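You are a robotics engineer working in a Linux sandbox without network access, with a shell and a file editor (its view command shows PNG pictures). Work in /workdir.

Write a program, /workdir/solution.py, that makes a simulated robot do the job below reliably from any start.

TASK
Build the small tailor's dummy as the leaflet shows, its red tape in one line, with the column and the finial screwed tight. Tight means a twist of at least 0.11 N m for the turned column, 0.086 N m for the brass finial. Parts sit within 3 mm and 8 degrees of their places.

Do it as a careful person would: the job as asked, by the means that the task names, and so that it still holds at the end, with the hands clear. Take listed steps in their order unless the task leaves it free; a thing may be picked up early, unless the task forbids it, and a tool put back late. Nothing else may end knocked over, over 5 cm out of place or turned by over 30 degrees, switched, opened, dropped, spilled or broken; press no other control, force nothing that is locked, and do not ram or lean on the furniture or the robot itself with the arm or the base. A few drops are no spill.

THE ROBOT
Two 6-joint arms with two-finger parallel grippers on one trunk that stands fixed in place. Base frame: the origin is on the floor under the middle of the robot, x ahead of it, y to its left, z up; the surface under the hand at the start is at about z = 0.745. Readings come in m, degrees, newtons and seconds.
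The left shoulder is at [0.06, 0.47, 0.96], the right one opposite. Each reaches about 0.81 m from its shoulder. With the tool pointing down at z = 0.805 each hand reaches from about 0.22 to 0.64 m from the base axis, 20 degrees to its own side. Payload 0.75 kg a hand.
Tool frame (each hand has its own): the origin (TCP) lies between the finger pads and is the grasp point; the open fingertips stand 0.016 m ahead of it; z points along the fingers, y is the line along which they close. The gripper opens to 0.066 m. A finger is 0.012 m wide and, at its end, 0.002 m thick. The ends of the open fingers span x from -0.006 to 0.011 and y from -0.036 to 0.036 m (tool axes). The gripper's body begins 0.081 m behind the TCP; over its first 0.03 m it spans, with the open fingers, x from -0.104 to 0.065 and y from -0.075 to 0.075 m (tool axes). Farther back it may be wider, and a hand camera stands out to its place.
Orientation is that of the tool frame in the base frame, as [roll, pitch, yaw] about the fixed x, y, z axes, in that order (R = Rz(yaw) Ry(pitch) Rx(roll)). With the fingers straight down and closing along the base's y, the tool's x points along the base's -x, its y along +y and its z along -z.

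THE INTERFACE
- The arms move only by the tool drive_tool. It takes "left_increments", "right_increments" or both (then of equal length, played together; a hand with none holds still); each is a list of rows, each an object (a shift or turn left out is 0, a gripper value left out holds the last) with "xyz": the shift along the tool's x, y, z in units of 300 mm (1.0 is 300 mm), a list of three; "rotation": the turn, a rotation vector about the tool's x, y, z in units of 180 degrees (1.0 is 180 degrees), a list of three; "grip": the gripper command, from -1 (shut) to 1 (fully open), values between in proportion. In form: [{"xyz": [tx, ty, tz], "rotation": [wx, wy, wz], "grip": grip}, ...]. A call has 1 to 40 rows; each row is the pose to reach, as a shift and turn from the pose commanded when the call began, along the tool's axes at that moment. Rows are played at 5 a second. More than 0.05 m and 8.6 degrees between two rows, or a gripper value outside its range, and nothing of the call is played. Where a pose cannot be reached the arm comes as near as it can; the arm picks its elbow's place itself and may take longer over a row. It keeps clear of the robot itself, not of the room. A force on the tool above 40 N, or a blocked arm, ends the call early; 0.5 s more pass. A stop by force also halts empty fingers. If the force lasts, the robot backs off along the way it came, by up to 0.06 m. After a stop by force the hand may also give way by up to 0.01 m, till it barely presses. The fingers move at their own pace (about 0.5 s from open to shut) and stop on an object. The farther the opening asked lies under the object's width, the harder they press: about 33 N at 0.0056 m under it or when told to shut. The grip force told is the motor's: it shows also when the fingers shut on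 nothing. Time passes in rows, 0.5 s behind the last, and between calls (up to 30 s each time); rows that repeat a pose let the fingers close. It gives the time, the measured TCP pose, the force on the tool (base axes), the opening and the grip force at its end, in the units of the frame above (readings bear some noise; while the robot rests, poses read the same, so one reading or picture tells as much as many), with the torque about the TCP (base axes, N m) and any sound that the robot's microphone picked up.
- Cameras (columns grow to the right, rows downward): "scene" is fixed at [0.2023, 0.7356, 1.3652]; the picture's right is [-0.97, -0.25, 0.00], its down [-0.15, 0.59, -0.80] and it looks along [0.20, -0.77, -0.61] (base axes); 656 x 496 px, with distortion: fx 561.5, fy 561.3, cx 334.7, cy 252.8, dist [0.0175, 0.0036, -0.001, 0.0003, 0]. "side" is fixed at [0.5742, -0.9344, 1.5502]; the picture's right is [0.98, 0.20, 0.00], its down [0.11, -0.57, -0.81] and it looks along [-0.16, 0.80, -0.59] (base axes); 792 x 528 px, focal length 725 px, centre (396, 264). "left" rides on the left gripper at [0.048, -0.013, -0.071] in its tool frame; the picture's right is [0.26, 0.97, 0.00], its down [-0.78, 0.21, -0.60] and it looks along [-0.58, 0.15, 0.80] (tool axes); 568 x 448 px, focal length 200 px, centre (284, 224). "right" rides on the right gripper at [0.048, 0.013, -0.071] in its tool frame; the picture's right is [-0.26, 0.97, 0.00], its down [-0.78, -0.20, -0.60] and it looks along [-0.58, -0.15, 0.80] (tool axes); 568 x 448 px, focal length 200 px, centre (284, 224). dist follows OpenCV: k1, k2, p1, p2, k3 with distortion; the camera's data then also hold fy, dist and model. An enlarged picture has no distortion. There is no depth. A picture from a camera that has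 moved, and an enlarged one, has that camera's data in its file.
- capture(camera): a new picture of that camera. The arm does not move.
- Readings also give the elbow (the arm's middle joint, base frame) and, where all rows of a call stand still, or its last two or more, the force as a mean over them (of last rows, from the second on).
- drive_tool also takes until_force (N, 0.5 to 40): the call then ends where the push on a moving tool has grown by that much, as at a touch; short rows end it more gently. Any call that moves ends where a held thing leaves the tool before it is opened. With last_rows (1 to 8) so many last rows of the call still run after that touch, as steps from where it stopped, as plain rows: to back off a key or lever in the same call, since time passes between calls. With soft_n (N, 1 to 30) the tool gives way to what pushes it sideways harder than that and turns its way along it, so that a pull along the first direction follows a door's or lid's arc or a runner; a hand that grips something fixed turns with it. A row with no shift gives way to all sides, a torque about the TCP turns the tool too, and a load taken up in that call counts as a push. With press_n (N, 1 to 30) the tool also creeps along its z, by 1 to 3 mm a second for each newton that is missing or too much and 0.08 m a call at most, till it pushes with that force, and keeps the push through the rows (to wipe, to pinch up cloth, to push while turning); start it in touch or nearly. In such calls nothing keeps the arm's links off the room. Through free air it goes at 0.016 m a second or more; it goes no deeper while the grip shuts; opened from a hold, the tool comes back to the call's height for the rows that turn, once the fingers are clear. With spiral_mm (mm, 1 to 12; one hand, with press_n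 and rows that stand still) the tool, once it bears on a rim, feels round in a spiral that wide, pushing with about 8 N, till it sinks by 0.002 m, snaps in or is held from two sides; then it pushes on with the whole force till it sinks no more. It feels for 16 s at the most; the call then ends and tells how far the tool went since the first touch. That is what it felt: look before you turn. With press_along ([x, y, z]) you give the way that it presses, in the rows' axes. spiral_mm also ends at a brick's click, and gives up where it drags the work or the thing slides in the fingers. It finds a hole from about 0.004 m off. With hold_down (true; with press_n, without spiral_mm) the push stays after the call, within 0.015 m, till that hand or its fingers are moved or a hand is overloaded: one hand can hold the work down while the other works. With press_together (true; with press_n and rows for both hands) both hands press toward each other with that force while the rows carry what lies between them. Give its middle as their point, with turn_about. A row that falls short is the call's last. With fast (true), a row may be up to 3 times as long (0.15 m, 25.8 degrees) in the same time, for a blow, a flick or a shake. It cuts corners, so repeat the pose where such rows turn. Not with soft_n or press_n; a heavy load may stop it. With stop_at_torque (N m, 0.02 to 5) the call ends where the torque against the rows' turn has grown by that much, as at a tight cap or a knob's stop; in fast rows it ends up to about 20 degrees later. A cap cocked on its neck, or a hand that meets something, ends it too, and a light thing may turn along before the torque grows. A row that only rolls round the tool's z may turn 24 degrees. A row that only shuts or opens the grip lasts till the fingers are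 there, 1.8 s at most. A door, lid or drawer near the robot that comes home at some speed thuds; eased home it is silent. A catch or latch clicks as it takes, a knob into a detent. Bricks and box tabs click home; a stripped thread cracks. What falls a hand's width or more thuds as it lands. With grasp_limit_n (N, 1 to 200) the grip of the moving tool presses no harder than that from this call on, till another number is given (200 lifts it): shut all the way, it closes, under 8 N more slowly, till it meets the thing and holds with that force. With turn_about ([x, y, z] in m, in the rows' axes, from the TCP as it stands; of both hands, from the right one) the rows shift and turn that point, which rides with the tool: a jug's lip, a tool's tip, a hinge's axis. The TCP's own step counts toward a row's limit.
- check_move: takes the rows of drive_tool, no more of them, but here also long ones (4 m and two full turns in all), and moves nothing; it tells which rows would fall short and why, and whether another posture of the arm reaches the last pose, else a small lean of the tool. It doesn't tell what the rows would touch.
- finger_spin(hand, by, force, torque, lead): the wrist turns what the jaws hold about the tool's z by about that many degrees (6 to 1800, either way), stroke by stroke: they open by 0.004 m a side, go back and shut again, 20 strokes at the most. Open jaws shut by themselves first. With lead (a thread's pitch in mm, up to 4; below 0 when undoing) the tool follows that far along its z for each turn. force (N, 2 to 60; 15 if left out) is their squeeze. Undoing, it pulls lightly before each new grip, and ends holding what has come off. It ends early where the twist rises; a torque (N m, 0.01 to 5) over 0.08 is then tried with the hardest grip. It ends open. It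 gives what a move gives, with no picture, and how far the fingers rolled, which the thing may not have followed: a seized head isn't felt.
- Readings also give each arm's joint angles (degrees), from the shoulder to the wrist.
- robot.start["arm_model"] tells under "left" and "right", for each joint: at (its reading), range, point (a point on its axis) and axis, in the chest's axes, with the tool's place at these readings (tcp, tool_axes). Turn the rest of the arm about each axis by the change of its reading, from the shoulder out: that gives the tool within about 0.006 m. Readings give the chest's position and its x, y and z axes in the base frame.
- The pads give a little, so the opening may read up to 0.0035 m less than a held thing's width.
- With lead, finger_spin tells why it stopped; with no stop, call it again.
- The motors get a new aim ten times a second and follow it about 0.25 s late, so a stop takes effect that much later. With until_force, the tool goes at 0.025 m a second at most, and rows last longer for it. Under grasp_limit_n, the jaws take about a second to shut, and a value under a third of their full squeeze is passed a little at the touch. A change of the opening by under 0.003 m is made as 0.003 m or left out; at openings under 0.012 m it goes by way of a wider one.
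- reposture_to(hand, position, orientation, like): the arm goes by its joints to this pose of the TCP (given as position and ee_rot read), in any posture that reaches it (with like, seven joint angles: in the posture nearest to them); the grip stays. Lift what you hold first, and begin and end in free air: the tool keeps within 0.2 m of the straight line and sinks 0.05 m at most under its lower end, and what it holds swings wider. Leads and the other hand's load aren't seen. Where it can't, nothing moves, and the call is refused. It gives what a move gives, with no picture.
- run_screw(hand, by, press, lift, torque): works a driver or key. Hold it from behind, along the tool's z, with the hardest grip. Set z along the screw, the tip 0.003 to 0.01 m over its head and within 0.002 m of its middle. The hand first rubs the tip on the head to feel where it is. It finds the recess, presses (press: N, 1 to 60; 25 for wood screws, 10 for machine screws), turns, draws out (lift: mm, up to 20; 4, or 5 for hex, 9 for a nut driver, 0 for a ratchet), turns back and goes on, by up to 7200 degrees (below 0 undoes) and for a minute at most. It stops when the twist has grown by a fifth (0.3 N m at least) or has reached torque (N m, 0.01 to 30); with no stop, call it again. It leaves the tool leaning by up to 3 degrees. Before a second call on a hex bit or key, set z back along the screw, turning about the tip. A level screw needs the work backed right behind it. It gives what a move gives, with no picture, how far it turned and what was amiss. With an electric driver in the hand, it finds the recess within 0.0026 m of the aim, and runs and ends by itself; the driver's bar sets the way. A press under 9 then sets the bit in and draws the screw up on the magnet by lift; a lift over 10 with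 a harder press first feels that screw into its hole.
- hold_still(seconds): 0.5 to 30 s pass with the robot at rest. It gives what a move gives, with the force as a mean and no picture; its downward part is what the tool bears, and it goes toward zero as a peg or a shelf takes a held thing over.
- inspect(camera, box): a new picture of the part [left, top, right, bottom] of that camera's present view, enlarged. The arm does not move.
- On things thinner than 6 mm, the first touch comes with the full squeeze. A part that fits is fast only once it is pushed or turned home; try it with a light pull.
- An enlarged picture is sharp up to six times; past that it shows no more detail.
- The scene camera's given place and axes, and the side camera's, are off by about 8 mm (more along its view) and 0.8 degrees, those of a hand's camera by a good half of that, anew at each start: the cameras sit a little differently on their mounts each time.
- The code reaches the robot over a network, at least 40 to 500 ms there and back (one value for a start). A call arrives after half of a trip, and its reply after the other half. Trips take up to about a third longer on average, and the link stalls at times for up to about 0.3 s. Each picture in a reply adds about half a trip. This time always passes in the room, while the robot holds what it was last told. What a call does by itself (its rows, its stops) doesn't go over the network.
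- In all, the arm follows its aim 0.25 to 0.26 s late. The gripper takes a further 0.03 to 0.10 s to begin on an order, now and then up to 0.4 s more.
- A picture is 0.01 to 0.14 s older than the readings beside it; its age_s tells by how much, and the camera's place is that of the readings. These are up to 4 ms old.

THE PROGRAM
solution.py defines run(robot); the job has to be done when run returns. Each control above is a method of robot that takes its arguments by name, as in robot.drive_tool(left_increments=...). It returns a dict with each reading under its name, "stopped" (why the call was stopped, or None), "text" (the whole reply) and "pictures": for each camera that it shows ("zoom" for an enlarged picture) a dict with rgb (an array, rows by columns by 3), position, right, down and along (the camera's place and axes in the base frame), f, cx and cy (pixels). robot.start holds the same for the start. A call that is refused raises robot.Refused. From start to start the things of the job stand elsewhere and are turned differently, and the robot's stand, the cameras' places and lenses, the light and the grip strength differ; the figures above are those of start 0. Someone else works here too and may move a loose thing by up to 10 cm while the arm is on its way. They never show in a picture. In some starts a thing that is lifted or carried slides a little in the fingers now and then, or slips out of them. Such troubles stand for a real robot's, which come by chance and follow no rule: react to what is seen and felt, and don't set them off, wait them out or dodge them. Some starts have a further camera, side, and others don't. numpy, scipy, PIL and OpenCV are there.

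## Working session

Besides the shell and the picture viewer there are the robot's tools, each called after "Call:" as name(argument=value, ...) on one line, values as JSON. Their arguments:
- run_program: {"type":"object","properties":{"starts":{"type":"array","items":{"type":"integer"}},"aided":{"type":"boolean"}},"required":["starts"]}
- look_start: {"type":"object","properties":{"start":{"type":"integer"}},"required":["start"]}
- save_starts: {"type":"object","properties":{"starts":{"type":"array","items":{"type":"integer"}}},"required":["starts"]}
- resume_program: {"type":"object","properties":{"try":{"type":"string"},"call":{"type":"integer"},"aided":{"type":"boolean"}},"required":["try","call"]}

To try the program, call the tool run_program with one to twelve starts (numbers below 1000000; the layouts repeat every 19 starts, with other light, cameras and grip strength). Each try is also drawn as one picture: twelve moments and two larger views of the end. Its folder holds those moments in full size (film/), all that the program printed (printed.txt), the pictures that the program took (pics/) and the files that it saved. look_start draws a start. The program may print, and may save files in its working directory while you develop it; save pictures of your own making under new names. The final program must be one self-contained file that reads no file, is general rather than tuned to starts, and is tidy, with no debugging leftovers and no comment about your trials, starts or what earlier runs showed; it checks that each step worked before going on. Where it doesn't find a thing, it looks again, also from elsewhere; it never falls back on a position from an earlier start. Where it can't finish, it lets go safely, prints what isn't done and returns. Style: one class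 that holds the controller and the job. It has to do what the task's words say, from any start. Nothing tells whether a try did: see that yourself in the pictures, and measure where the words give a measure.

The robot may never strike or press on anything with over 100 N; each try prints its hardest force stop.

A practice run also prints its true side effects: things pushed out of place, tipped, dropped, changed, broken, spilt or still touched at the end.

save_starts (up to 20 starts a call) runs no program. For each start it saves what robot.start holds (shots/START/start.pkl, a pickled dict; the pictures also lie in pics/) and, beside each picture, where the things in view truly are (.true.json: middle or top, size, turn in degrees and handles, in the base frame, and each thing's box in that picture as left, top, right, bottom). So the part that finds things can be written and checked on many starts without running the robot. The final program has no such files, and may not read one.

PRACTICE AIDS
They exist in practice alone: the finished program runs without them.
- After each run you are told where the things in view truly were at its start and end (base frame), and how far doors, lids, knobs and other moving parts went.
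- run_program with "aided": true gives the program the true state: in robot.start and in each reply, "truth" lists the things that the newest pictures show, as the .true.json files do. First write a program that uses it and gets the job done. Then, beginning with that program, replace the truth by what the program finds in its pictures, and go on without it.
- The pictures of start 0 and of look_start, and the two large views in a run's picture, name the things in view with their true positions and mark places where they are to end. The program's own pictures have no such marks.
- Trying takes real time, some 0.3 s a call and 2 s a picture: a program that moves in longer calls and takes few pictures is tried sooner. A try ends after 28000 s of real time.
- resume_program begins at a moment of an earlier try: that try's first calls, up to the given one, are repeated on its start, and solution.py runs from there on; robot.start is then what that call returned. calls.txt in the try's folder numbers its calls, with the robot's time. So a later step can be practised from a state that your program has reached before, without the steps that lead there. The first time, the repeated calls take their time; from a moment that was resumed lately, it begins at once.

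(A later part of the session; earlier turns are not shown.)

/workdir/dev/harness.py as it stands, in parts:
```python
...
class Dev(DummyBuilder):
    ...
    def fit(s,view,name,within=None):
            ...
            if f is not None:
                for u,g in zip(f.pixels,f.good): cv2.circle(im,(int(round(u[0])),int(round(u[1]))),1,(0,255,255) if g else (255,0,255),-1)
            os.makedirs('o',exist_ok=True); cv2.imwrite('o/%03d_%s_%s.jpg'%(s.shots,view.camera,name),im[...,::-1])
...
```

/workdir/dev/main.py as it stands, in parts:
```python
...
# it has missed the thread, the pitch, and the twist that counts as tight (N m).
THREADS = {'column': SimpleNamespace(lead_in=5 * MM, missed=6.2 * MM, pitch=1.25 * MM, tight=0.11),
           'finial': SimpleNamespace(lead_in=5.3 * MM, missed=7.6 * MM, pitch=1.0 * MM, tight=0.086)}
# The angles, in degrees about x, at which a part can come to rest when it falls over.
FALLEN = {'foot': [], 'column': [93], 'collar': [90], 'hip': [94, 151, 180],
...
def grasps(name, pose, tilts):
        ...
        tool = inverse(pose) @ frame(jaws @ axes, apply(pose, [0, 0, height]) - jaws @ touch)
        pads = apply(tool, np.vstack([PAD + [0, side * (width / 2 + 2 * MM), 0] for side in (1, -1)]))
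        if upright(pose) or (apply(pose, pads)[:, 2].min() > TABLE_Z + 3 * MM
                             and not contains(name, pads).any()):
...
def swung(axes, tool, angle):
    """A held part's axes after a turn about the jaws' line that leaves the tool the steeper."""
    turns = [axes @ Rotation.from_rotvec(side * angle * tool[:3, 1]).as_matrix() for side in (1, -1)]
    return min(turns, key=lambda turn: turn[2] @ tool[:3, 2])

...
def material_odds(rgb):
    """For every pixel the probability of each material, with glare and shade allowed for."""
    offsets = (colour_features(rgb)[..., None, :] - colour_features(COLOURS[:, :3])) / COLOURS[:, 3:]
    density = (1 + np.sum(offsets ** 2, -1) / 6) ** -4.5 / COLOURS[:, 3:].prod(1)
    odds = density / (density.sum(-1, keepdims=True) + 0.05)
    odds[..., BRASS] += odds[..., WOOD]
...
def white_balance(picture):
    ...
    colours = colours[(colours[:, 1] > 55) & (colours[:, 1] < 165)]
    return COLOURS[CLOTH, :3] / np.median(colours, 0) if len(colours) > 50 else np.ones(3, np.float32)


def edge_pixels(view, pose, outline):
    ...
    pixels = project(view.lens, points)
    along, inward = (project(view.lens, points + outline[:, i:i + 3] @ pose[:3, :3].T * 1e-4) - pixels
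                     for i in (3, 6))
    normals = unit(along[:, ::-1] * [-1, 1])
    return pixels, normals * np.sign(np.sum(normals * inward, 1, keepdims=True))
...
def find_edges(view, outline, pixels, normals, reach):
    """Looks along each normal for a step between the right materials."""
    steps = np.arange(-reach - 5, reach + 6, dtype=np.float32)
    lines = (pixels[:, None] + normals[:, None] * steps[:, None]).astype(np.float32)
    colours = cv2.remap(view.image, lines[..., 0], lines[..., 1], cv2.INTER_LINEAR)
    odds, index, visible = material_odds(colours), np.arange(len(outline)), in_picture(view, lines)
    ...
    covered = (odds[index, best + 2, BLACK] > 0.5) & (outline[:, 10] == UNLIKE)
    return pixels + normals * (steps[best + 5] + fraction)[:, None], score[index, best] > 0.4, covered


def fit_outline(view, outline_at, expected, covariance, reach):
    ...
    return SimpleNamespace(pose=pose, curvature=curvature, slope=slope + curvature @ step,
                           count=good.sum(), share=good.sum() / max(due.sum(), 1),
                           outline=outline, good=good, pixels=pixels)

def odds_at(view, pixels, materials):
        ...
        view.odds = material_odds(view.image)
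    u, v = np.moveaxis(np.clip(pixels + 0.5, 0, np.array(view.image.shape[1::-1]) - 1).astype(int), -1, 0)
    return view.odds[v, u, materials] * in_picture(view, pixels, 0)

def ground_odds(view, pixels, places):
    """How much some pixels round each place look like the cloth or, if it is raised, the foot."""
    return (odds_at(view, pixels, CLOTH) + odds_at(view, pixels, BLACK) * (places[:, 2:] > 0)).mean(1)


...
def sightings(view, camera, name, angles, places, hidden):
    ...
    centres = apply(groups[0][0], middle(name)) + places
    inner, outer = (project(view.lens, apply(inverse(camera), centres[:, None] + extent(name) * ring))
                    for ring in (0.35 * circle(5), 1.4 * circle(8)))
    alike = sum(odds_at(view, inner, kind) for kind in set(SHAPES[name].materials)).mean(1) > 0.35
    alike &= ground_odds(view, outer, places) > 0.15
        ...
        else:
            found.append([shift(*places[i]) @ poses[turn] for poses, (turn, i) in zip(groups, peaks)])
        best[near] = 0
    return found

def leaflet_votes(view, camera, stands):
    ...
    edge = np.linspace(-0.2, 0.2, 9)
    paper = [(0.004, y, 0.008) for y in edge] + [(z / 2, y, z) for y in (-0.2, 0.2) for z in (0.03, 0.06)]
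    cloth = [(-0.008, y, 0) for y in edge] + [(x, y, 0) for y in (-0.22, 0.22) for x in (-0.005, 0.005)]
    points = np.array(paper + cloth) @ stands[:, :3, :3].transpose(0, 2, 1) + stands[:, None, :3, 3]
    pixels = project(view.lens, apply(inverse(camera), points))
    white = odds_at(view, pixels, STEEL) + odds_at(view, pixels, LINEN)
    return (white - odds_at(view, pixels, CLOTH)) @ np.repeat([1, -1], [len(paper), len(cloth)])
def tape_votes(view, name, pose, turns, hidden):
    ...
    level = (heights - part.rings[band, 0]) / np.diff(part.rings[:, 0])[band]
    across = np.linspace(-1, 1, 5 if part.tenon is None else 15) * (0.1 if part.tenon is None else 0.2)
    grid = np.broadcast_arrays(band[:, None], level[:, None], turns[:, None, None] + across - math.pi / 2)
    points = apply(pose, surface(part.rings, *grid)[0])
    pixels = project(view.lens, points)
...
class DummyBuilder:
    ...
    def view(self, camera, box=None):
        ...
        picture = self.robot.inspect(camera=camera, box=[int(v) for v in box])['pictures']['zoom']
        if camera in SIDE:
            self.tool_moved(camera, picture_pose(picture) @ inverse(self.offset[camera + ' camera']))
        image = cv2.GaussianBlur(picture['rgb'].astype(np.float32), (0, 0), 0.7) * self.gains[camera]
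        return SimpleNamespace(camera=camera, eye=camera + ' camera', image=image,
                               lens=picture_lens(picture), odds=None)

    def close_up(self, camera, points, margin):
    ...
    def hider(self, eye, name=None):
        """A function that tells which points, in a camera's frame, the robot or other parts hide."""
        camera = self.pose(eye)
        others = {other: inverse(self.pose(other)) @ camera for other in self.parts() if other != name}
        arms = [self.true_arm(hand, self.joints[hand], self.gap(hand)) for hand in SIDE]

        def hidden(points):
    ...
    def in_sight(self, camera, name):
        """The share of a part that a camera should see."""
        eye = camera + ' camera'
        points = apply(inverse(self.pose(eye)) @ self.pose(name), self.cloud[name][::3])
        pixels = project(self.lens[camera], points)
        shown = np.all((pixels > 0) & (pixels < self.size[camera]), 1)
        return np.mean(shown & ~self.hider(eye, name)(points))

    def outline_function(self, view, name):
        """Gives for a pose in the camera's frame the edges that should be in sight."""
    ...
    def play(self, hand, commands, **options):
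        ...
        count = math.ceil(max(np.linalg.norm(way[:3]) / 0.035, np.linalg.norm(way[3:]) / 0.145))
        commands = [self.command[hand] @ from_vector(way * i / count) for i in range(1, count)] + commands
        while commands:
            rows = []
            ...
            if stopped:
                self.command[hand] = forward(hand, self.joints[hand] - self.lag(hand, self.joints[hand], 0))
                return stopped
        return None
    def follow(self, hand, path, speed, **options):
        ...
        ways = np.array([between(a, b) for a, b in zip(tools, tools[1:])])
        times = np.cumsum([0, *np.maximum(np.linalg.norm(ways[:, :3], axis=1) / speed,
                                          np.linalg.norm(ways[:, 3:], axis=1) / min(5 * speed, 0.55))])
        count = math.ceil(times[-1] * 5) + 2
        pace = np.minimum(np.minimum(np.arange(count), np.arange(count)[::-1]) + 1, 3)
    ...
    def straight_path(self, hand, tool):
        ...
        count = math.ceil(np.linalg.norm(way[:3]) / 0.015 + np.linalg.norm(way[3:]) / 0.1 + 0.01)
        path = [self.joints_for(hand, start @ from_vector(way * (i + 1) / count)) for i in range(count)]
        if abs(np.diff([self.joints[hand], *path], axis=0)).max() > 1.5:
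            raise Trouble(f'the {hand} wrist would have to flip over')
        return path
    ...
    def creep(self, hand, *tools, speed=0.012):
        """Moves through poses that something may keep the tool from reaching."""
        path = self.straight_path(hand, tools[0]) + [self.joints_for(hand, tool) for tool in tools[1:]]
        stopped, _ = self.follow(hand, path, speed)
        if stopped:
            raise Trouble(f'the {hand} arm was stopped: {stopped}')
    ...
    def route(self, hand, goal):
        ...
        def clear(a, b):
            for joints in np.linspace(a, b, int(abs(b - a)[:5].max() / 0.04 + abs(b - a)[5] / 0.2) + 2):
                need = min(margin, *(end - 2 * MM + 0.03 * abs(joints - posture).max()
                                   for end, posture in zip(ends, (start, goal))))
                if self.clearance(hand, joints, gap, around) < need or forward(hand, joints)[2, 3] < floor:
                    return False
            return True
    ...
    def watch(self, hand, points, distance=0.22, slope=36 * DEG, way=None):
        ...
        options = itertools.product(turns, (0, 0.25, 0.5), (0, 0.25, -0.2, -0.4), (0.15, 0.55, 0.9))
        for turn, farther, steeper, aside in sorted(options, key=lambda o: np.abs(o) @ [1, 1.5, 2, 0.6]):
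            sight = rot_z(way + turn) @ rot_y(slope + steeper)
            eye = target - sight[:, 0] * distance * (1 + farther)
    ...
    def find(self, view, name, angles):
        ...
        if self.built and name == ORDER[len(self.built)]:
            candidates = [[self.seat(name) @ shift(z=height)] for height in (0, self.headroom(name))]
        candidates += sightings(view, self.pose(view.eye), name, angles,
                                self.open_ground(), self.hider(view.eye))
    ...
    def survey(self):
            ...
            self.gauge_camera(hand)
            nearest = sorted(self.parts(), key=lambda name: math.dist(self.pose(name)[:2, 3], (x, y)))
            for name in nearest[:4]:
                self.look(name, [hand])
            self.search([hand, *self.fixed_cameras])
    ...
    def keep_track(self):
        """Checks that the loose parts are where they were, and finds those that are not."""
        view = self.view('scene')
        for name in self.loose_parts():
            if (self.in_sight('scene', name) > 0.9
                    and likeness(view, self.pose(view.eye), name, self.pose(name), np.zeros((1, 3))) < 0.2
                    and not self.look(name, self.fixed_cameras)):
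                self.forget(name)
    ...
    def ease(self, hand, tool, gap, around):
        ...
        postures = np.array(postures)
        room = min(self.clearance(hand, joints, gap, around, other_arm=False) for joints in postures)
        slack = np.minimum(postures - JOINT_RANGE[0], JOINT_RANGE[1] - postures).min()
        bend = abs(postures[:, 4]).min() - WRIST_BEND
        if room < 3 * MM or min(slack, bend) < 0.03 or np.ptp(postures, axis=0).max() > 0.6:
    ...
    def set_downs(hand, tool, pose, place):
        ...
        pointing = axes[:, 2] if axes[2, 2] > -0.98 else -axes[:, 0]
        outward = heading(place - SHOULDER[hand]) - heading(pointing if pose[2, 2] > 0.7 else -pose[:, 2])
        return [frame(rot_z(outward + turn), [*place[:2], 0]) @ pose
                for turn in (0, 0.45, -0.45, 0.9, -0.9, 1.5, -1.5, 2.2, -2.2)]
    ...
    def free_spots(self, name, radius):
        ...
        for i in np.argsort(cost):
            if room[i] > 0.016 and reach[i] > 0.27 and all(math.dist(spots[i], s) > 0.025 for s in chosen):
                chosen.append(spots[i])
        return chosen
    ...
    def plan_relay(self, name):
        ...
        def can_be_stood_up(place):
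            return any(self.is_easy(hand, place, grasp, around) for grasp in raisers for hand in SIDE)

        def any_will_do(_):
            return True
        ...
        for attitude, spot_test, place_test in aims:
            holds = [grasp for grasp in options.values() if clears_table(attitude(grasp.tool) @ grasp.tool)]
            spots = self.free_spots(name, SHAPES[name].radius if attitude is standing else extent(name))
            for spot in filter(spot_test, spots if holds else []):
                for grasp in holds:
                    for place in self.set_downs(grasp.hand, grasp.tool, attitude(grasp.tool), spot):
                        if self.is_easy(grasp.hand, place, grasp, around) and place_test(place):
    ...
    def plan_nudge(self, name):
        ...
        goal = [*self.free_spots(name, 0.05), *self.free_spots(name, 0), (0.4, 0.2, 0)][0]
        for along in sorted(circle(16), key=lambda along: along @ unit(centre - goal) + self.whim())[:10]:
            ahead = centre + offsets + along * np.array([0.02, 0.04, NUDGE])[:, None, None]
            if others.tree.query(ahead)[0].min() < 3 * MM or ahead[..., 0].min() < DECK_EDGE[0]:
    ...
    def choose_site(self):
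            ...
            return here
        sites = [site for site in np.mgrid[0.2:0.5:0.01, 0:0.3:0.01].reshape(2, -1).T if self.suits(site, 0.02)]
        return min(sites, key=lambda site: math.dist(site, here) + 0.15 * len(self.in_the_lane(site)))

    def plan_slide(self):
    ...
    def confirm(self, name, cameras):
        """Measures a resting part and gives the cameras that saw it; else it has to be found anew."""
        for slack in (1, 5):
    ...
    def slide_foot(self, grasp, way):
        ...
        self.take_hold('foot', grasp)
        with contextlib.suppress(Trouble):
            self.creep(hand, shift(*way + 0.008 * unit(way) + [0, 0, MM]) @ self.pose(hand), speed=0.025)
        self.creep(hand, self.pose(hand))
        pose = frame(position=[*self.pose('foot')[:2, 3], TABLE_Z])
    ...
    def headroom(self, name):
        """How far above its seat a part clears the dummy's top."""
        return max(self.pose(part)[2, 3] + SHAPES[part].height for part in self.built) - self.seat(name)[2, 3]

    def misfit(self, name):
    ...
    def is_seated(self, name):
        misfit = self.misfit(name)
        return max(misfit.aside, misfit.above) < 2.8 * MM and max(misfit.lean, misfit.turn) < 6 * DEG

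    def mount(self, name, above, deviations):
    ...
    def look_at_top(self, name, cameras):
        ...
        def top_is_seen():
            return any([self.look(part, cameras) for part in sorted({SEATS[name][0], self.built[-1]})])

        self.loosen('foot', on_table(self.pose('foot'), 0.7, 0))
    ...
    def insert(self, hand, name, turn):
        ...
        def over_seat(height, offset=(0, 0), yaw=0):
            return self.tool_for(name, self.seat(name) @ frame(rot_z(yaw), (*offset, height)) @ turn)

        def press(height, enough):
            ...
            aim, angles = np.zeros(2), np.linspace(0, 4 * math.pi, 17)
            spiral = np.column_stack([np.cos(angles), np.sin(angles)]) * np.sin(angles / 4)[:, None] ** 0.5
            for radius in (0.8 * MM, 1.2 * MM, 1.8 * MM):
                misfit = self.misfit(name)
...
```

```bash
cd /workdir/dev && cat ed.py && cat > /tmp/wrap.py <<'EOF'
import sys; sys.path.insert(0,'/workdir/dev')
from ed import *
sub(B,"""THREADS = {'column': SimpleNamespace(lead_in=5 * MM, missed=6.2 * MM, pitch=1.25 * MM, tight=0.11),
           'finial': SimpleNamespace(lead_in=5.3 * MM, missed=7.6 * MM, pitch=1.0 * MM, tight=0.086)}""",
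"""THREADS = {
    'column': SimpleNamespace(lead_in=5 * MM, missed=6.2 * MM, pitch=1.25 * MM, tight=0.11),
    'finial': SimpleNamespace(lead_in=5.3 * MM, missed=7.6 * MM, pitch=1.0 * MM, tight=0.086)}""")
sub(B,"""        pads = apply(tool, np.vstack([PAD + [0, side * (width / 2 + 2 * MM), 0] for side in (1, -1)]))
""","""        aside = np.array([0, width / 2 + 2 * MM, 0])
        pads = apply(tool, np.vstack([PAD + aside, PAD - aside]))
""")
sub(B,"""    turns = [axes @ Rotation.from_rotvec(side * angle * tool[:3, 1]).as_matrix() for side in (1, -1)]
""","""    turns = axes @ Rotation.from_rotvec(np.outer([angle, -angle], tool[:3, 1])).as_matrix()
""")
sub(B,"""    offsets = (colour_features(rgb)[..., None, :] - colour_features(COLOURS[:, :3])) / COLOURS[:, 3:]
    density = (1 + np.sum(offsets ** 2, -1) / 6) ** -4.5 / COLOURS[:, 3:].prod(1)
""","""    means, spreads = colour_features(COLOURS[:, :3]), COLOURS[:, 3:]
    offsets = (colour_features(rgb)[..., None, :] - means) / spreads
    density = (1 + np.sum(offsets ** 2, -1) / 6) ** -4.5 / spreads.prod(1)
""")
sub(B,"""    return COLOURS[CLOTH, :3] / np.median(colours, 0) if len(colours) > 50 else np.ones(3, np.float32)
""","""    if len(colours) <= 50:
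        return np.ones(3, np.float32)
    return COLOURS[CLOTH, :3] / np.median(colours, 0)
""")
sub(B,"""    along, inward = (project(view.lens, points + outline[:, i:i + 3] @ pose[:3, :3].T * 1e-4) - pixels
                     for i in (3, 6))
""","""    along, inward = (project(view.lens, points + ways @ pose[:3, :3].T * 1e-4) - pixels
                     for ways in (outline[:, 3:6], outline[:, 6:9]))
""")
sub(B,"""    return pixels + normals * (steps[best + 5] + fraction)[:, None], score[index, best] > 0.4, covered
""","""    edges = pixels + normals * (steps[best + 5] + fraction)[:, None]
    return edges, score[index, best] > 0.4, covered
""")
sub(B,'''"""Looks along each normal for a step between the right materials."""''','''"""Looks along each normal for a step between the right materials.

    Gives where each step is, whether it was found, and whether something black lies beside it.
    """''')
sub(B,"""                           count=good.sum(), share=good.sum() / max(due.sum(), 1),
                           outline=outline, good=good, pixels=pixels)""","""                           count=good.sum(), share=good.sum() / max(due.sum(), 1))""")
sub(B,"""    u, v = np.moveaxis(np.clip(pixels + 0.5, 0, np.array(view.image.shape[1::-1]) - 1).astype(int), -1, 0)
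""","""    last = np.array(view.image.shape[1::-1]) - 1
    u, v = np.moveaxis(np.clip(pixels + 0.5, 0, last).astype(int), -1, 0)
""")
sub(B,"""    return (odds_at(view, pixels, CLOTH) + odds_at(view, pixels, BLACK) * (places[:, 2:] > 0)).mean(1)
""","""    raised = places[:, 2:] > 0
    return (odds_at(view, pixels, CLOTH) + odds_at(view, pixels, BLACK) * raised).mean(1)
""")
sub(B,"""    inner, outer = (project(view.lens, apply(inverse(camera), centres[:, None] + extent(name) * ring))
                    for ring in (0.35 * circle(5), 1.4 * circle(8)))
""","""    inner, outer = (project(view.lens, apply(inverse(camera), centres[:, None] + ring))
                    for ring in (0.35 * extent(name) * circle(5), 1.4 * extent(name) * circle(8)))
""")
sub(B,"""            found.append([shift(*places[i]) @ poses[turn] for poses, (turn, i) in zip(groups, peaks)])
""","""            found.append([shift(*places[i]) @ poses[turn]
                          for poses, (turn, i) in zip(groups, peaks)])
""")
sub(B,"""    paper = [(0.004, y, 0.008) for y in edge] + [(z / 2, y, z) for y in (-0.2, 0.2) for z in (0.03, 0.06)]
    cloth = [(-0.008, y, 0) for y in edge] + [(x, y, 0) for y in (-0.22, 0.22) for x in (-0.005, 0.005)]
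""","""    paper = [(0.004, y, 0.008) for y in edge]
    paper += [(z / 2, y, z) for y in (-0.2, 0.2) for z in (0.03, 0.06)]
    cloth = [(-0.008, y, 0) for y in edge]
    cloth += [(x, y, 0) for y in (-0.22, 0.22) for x in (-0.005, 0.005)]
""")
sub(B,"""    across = np.linspace(-1, 1, 5 if part.tenon is None else 15) * (0.1 if part.tenon is None else 0.2)
    grid = np.broadcast_arrays(band[:, None], level[:, None], turns[:, None, None] + across - math.pi / 2)
""","""    across = np.linspace(-0.1, 0.1, 5) if part.tenon is None else np.linspace(-0.2, 0.2, 15)
    angle = turns[:, None, None] + across - math.pi / 2
    grid = np.broadcast_arrays(band[:, None], level[:, None], angle)
""")
sub(C,"""        if camera in SIDE:
            self.tool_moved(camera, picture_pose(picture) @ inverse(self.offset[camera + ' camera']))
        image = cv2.GaussianBlur(picture['rgb'].astype(np.float32), (0, 0), 0.7) * self.gains[camera]
        return SimpleNamespace(camera=camera, eye=camera + ' camera', image=image,
                               lens=picture_lens(picture), odds=None)
""","""        eye = camera + ' camera'
        if camera in SIDE:
            self.tool_moved(camera, picture_pose(picture) @ inverse(self.offset[eye]))
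        image = cv2.GaussianBlur(picture['rgb'].astype(np.float32), (0, 0), 0.7)
        return SimpleNamespace(camera=camera, eye=eye, image=image * self.gains[camera],
                               lens=picture_lens(picture), odds=None)
""")
sub(C,'''"""A function that tells which points, in a camera's frame, the robot or other parts hide."""''','''"""A test of which points, in a camera's frame, the robot or other parts hide."""''')
sub(C,"""        others = {other: inverse(self.pose(other)) @ camera for other in self.parts() if other != name}
""","""        others = {other: inverse(self.pose(other)) @ camera
                  for other in self.parts() if other != name}
""")
sub(D,"""        commands = [self.command[hand] @ from_vector(way * i / count) for i in range(1, count)] + commands
""","""        lead_in = [self.command[hand] @ from_vector(way * i / count) for i in range(1, count)]
        commands = lead_in + commands
""")
sub(D,"""                self.command[hand] = forward(hand, self.joints[hand] - self.lag(hand, self.joints[hand], 0))
""","""                joints = self.joints[hand]
                self.command[hand] = forward(hand, joints - self.lag(hand, joints, 0))
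""")
sub(D,"""        times = np.cumsum([0, *np.maximum(np.linalg.norm(ways[:, :3], axis=1) / speed,
                                          np.linalg.norm(ways[:, 3:], axis=1) / min(5 * speed, 0.55))])
""","""        shifts, turns = np.linalg.norm(ways.reshape(-1, 2, 3), axis=2).T
        times = np.cumsum([0, *np.maximum(shifts / speed, turns / min(5 * speed, 0.55))])
""")
sub(D,"""        path = [self.joints_for(hand, start @ from_vector(way * (i + 1) / count)) for i in range(count)]
""","""        path = [self.joints_for(hand, start @ from_vector(way * (i + 1) / count))
                for i in range(count)]
""")
sub(D,"""        path = self.straight_path(hand, tools[0]) + [self.joints_for(hand, tool) for tool in tools[1:]]
""","""        path = self.straight_path(hand, tools[0])
        path += [self.joints_for(hand, tool) for tool in tools[1:]]
""")
sub(E,"""            for joints in np.linspace(a, b, int(abs(b - a)[:5].max() / 0.04 + abs(b - a)[5] / 0.2) + 2):
""","""            count = int(abs(b - a)[:5].max() / 0.04 + abs(b - a)[5] / 0.2) + 2
            for joints in np.linspace(a, b, count):
""")
sub(E,"""                if self.clearance(hand, joints, gap, around) < need or forward(hand, joints)[2, 3] < floor:
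""","""                if (self.clearance(hand, joints, gap, around) < need
                        or forward(hand, joints)[2, 3] < floor):
""")
sub(E,"""        for turn, farther, steeper, aside in sorted(options, key=lambda o: np.abs(o) @ [1, 1.5, 2, 0.6]):
""","""        options = sorted(options, key=lambda option: np.abs(option) @ [1, 1.5, 2, 0.6])
        for turn, farther, steeper, aside in options:
""")
sub(S,"""            candidates = [[self.seat(name) @ shift(z=height)] for height in (0, self.headroom(name))]
""","""            candidates = [[self.seat(name)], [self.seat(name) @ shift(z=self.headroom(name))]]
""")
sub(S,"""            nearest = sorted(self.parts(), key=lambda name: math.dist(self.pose(name)[:2, 3], (x, y)))
            for name in nearest[:4]:
""","""            apart = {name: math.dist(self.pose(name)[:2, 3], (x, y)) for name in self.parts()}
            for name in sorted(apart, key=apart.get)[:4]:
""")
sub(S,"""        view = self.view('scene')
        for name in self.loose_parts():
            if (self.in_sight('scene', name) > 0.9
                    and likeness(view, self.pose(view.eye), name, self.pose(name), np.zeros((1, 3))) < 0.2
""","""        view, in_place = self.view('scene'), np.zeros((1, 3))
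        for name in self.loose_parts():
            if (self.in_sight('scene', name) > 0.9
                    and likeness(view, self.pose(view.eye), name, self.pose(name), in_place) < 0.2
""")
sub(F,"""        room = min(self.clearance(hand, joints, gap, around, other_arm=False) for joints in postures)
""","""        room = min(self.clearance(hand, joints, gap, around, other_arm=False)
                   for joints in postures)
""")
sub(F,"""        outward = heading(place - SHOULDER[hand]) - heading(pointing if pose[2, 2] > 0.7 else -pose[:, 2])
""","""        ahead = pointing if pose[2, 2] > 0.7 else -pose[:, 2]
        outward = heading(place - SHOULDER[hand]) - heading(ahead)
""")
sub(F,"""            if room[i] > 0.016 and reach[i] > 0.27 and all(math.dist(spots[i], s) > 0.025 for s in chosen):
""","""            if (room[i] > 0.016 and reach[i] > 0.27
                    and all(math.dist(spots[i], spot) > 0.025 for spot in chosen)):
""")
sub(F,"""            return any(self.is_easy(hand, place, grasp, around) for grasp in raisers for hand in SIDE)
""","""            return any(self.is_easy(hand, place, grasp, around)
                       for grasp in raisers for hand in SIDE)
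""")
sub(F,"""            holds = [grasp for grasp in options.values() if clears_table(attitude(grasp.tool) @ grasp.tool)]
            spots = self.free_spots(name, SHAPES[name].radius if attitude is standing else extent(name))
            for spot in filter(spot_test, spots if holds else []):
""","""            holds = [grasp for grasp in options.values()
                     if clears_table(attitude(grasp.tool) @ grasp.tool)]
            radius = SHAPES[name].radius if attitude is standing else extent(name)
            for spot in filter(spot_test, self.free_spots(name, radius) if holds else []):
""")
sub(F,"""        for along in sorted(circle(16), key=lambda along: along @ unit(centre - goal) + self.whim())[:10]:
""","""        ways = sorted(circle(16), key=lambda along: along @ unit(centre - goal) + self.whim())
        for along in ways[:10]:
""")
sub(F,"""        sites = [site for site in np.mgrid[0.2:0.5:0.01, 0:0.3:0.01].reshape(2, -1).T if self.suits(site, 0.02)]
        return min(sites, key=lambda site: math.dist(site, here) + 0.15 * len(self.in_the_lane(site)))
""","""        sites = np.mgrid[0.2:0.5:0.01, 0:0.3:0.01].reshape(2, -1).T
        return min((site for site in sites if self.suits(site, 0.02)),
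                   key=lambda site: math.dist(site, here) + 0.15 * len(self.in_the_lane(site)))
""")
sub(G,'''"""Measures a resting part and gives the cameras that saw it; else it has to be found anew."""''','''"""Measures a resting part and gives the cameras that saw it; else it counts as lost."""''')
sub(G,"""        with contextlib.suppress(Trouble):
            self.creep(hand, shift(*way + 0.008 * unit(way) + [0, 0, MM]) @ self.pose(hand), speed=0.025)
""","""        pull = way + 0.008 * unit(way) + [0, 0, MM]
        with contextlib.suppress(Trouble):
            self.creep(hand, shift(*pull) @ self.pose(hand), speed=0.025)
""")
sub(H,"""        return max(self.pose(part)[2, 3] + SHAPES[part].height for part in self.built) - self.seat(name)[2, 3]
""","""        top = max(self.pose(part)[2, 3] + SHAPES[part].height for part in self.built)
        return top - self.seat(name)[2, 3]
""")
sub(H,"""        return max(misfit.aside, misfit.above) < 2.8 * MM and max(misfit.lean, misfit.turn) < 6 * DEG
""","""        return (max(misfit.aside, misfit.above) < 2.8 * MM
                and max(misfit.lean, misfit.turn) < 6 * DEG)
""")
sub(H,"""            return any([self.look(part, cameras) for part in sorted({SEATS[name][0], self.built[-1]})])
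""","""            parts = sorted({SEATS[name][0], self.built[-1]})
            return any([self.look(part, cameras) for part in parts])
""")
sub(H,"""            return self.tool_for(name, self.seat(name) @ frame(rot_z(yaw), (*offset, height)) @ turn)
""","""            pose = self.seat(name) @ frame(rot_z(yaw), (*offset, height)) @ turn
            return self.tool_for(name, pose)
""")
sub(H,"""            spiral = np.column_stack([np.cos(angles), np.sin(angles)]) * np.sin(angles / 4)[:, None] ** 0.5
""","""            spiral = ([np.cos(angles), np.sin(angles)] * np.sin(angles / 4) ** 0.5).T
            yaws = 1.5 * DEG * np.sin(angles / 2)
""")
sub(H,"""                self.creep(hand, *[over_seat(height, aim + radius * step, 1.5 * DEG * math.sin(angle / 2))
                                   for step, angle in zip(spiral, angles)], speed=0.005)
""","""                self.creep(hand, *[over_seat(height, aim + radius * step, yaw)
                                   for step, yaw in zip(spiral, yaws)], speed=0.005)
""")
sub(H,"""            self.creep(hand, *[over_seat(height - thread.pitch * angle / (2 * math.pi), yaw=-angle)
                               for angle in np.linspace(0, self.joints[hand][5] + STROKE, 30)], speed=0.11)
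""","""            angles = np.linspace(0, self.joints[hand][5] + STROKE, 30)
            self.creep(hand, *[over_seat(height - thread.pitch * angle / (2 * math.pi), yaw=-angle)
                               for angle in angles], speed=0.11)
""")
sub(H,"""        stopped = self.play(hand, [self.command[hand] @ frame(rot_z(angle * part), (0, 0, sink * part))
                                   for part in np.linspace(0, 1, count + 1)[1:]])
""","""        steps = [frame(rot_z(angle * part), (0, 0, sink * part))
                 for part in np.linspace(0, 1, count + 1)[1:]]
        stopped = self.play(hand, [self.command[hand] @ step for step in steps])
""")
sub(H,"""        torques += [self.call('hold_still', seconds=0.5)[hand + '_ft_torque'] for _ in range(readings - 1)]
""","""        for _ in range(readings - 1):
            torques.append(self.call('hold_still', seconds=0.5)[hand + '_ft_torque'])
""")
sub(H,"""        self.mount(name, np.clip(self.misfit(name).above, 0, THREADS[name].lead_in), spread(0.5, 0.5))
""","""        height = np.clip(self.misfit(name).above, 0, THREADS[name].lead_in)
        self.mount(name, height, spread(0.5, 0.5))
""")
sub(H,"""            room = self.clearance(hand, self.joints[hand], self.gap(hand), self.surroundings(hand), False)
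""","""            room = self.clearance(hand, self.joints[hand], self.gap(hand), self.surroundings(hand),
                                  other_arm=False)
""")
EOF
python3 /tmp/wrap.py && cd /workdir && ./build.sh && awk 'length>100' dev/main.py | wc -l
python3 - <<'EOF'
import re
p='/workdir/dev/harness.py'; s=open(p).read()
s=s.replace("""                for u,g in zip(f.pixels,f.good): cv2.circle(im,(int(round(u[0])),int(round(u[1]))),1,(0,255,255) if g else (255,0,255),-1)""","""                o=s.outline_function(view,name)(f.pose)
                if len(o):
                    px,nn=edge_pixels(view,f.pose,o); tg,fo,_=find_edges(view,o,px,nn,3); gd=fo&(np.linalg.norm(tg-px,axis=1)<1.5)
                    for u,g in zip(px,gd): cv2.circle(im,(int(round(u[0])),int(round(u[1]))),1,(0,255,255) if g else (255,0,255),-1)""")
open(p,'w').write(s)
EOF
grep -n "\.pixels\|\.good\b\|\.outline\b" dev/*.py | grep -v "^dev/main" | cut -c1-150
```

```text
def sub(path, old, new, count=1):
    s=open(path).read()
    assert old in s, (path, old)
    open(path,'w').write(s.replace(old,new,count))
def cut(path, start, end, new):
    s=open(path).read()
    i=s.index(start); j=s.index(end,i) if end else len(s)
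    open(path,'w').write(s[:i]+new+s[j:])
import glob
A,B,C,D,E,S,F,G,H=sorted(glob.glob('/workdir/src/[a-z]_*.py'))
0
```

```bash
cd /workdir && export OMP_NUM_THREADS=1 OPENBLAS_NUM_THREADS=1 && (time python3 dev/dry.py 0 8 14) 2>&1 | tail -12 | cut -c1-200; cp dev/sol_full.py solution.py
```

```text
The dummy is built.
0 5s sim 657 col:r15>(27,0) nec:r-15>(29,-6) fin:l-15>(43,14) col:l0 col:l-15 hip:l15 wai:l0 che:r-30 sho:l0 nec:l0 dis:l0 fin:l0
The dummy is built.
8 4s sim 637 col:l15>(47,18) col:l0 col:l0 hip:l-30 wai:l0 che:l0 sho:l0 nec:l0 dis:l30 fin:l0
The dummy is built.
14 5s sim 688 col:r15>(27,2) dis:l0>(27,22) [y0.9] foo:r-30>(33,12) col:l0 col:l0 hip:r-30 wai:l0 che:r-30 sho:l-15 nec:l-30 dis:l0 fin:l0

real	0m14.126s
user	0m14.073s
sys	0m0.040s
```

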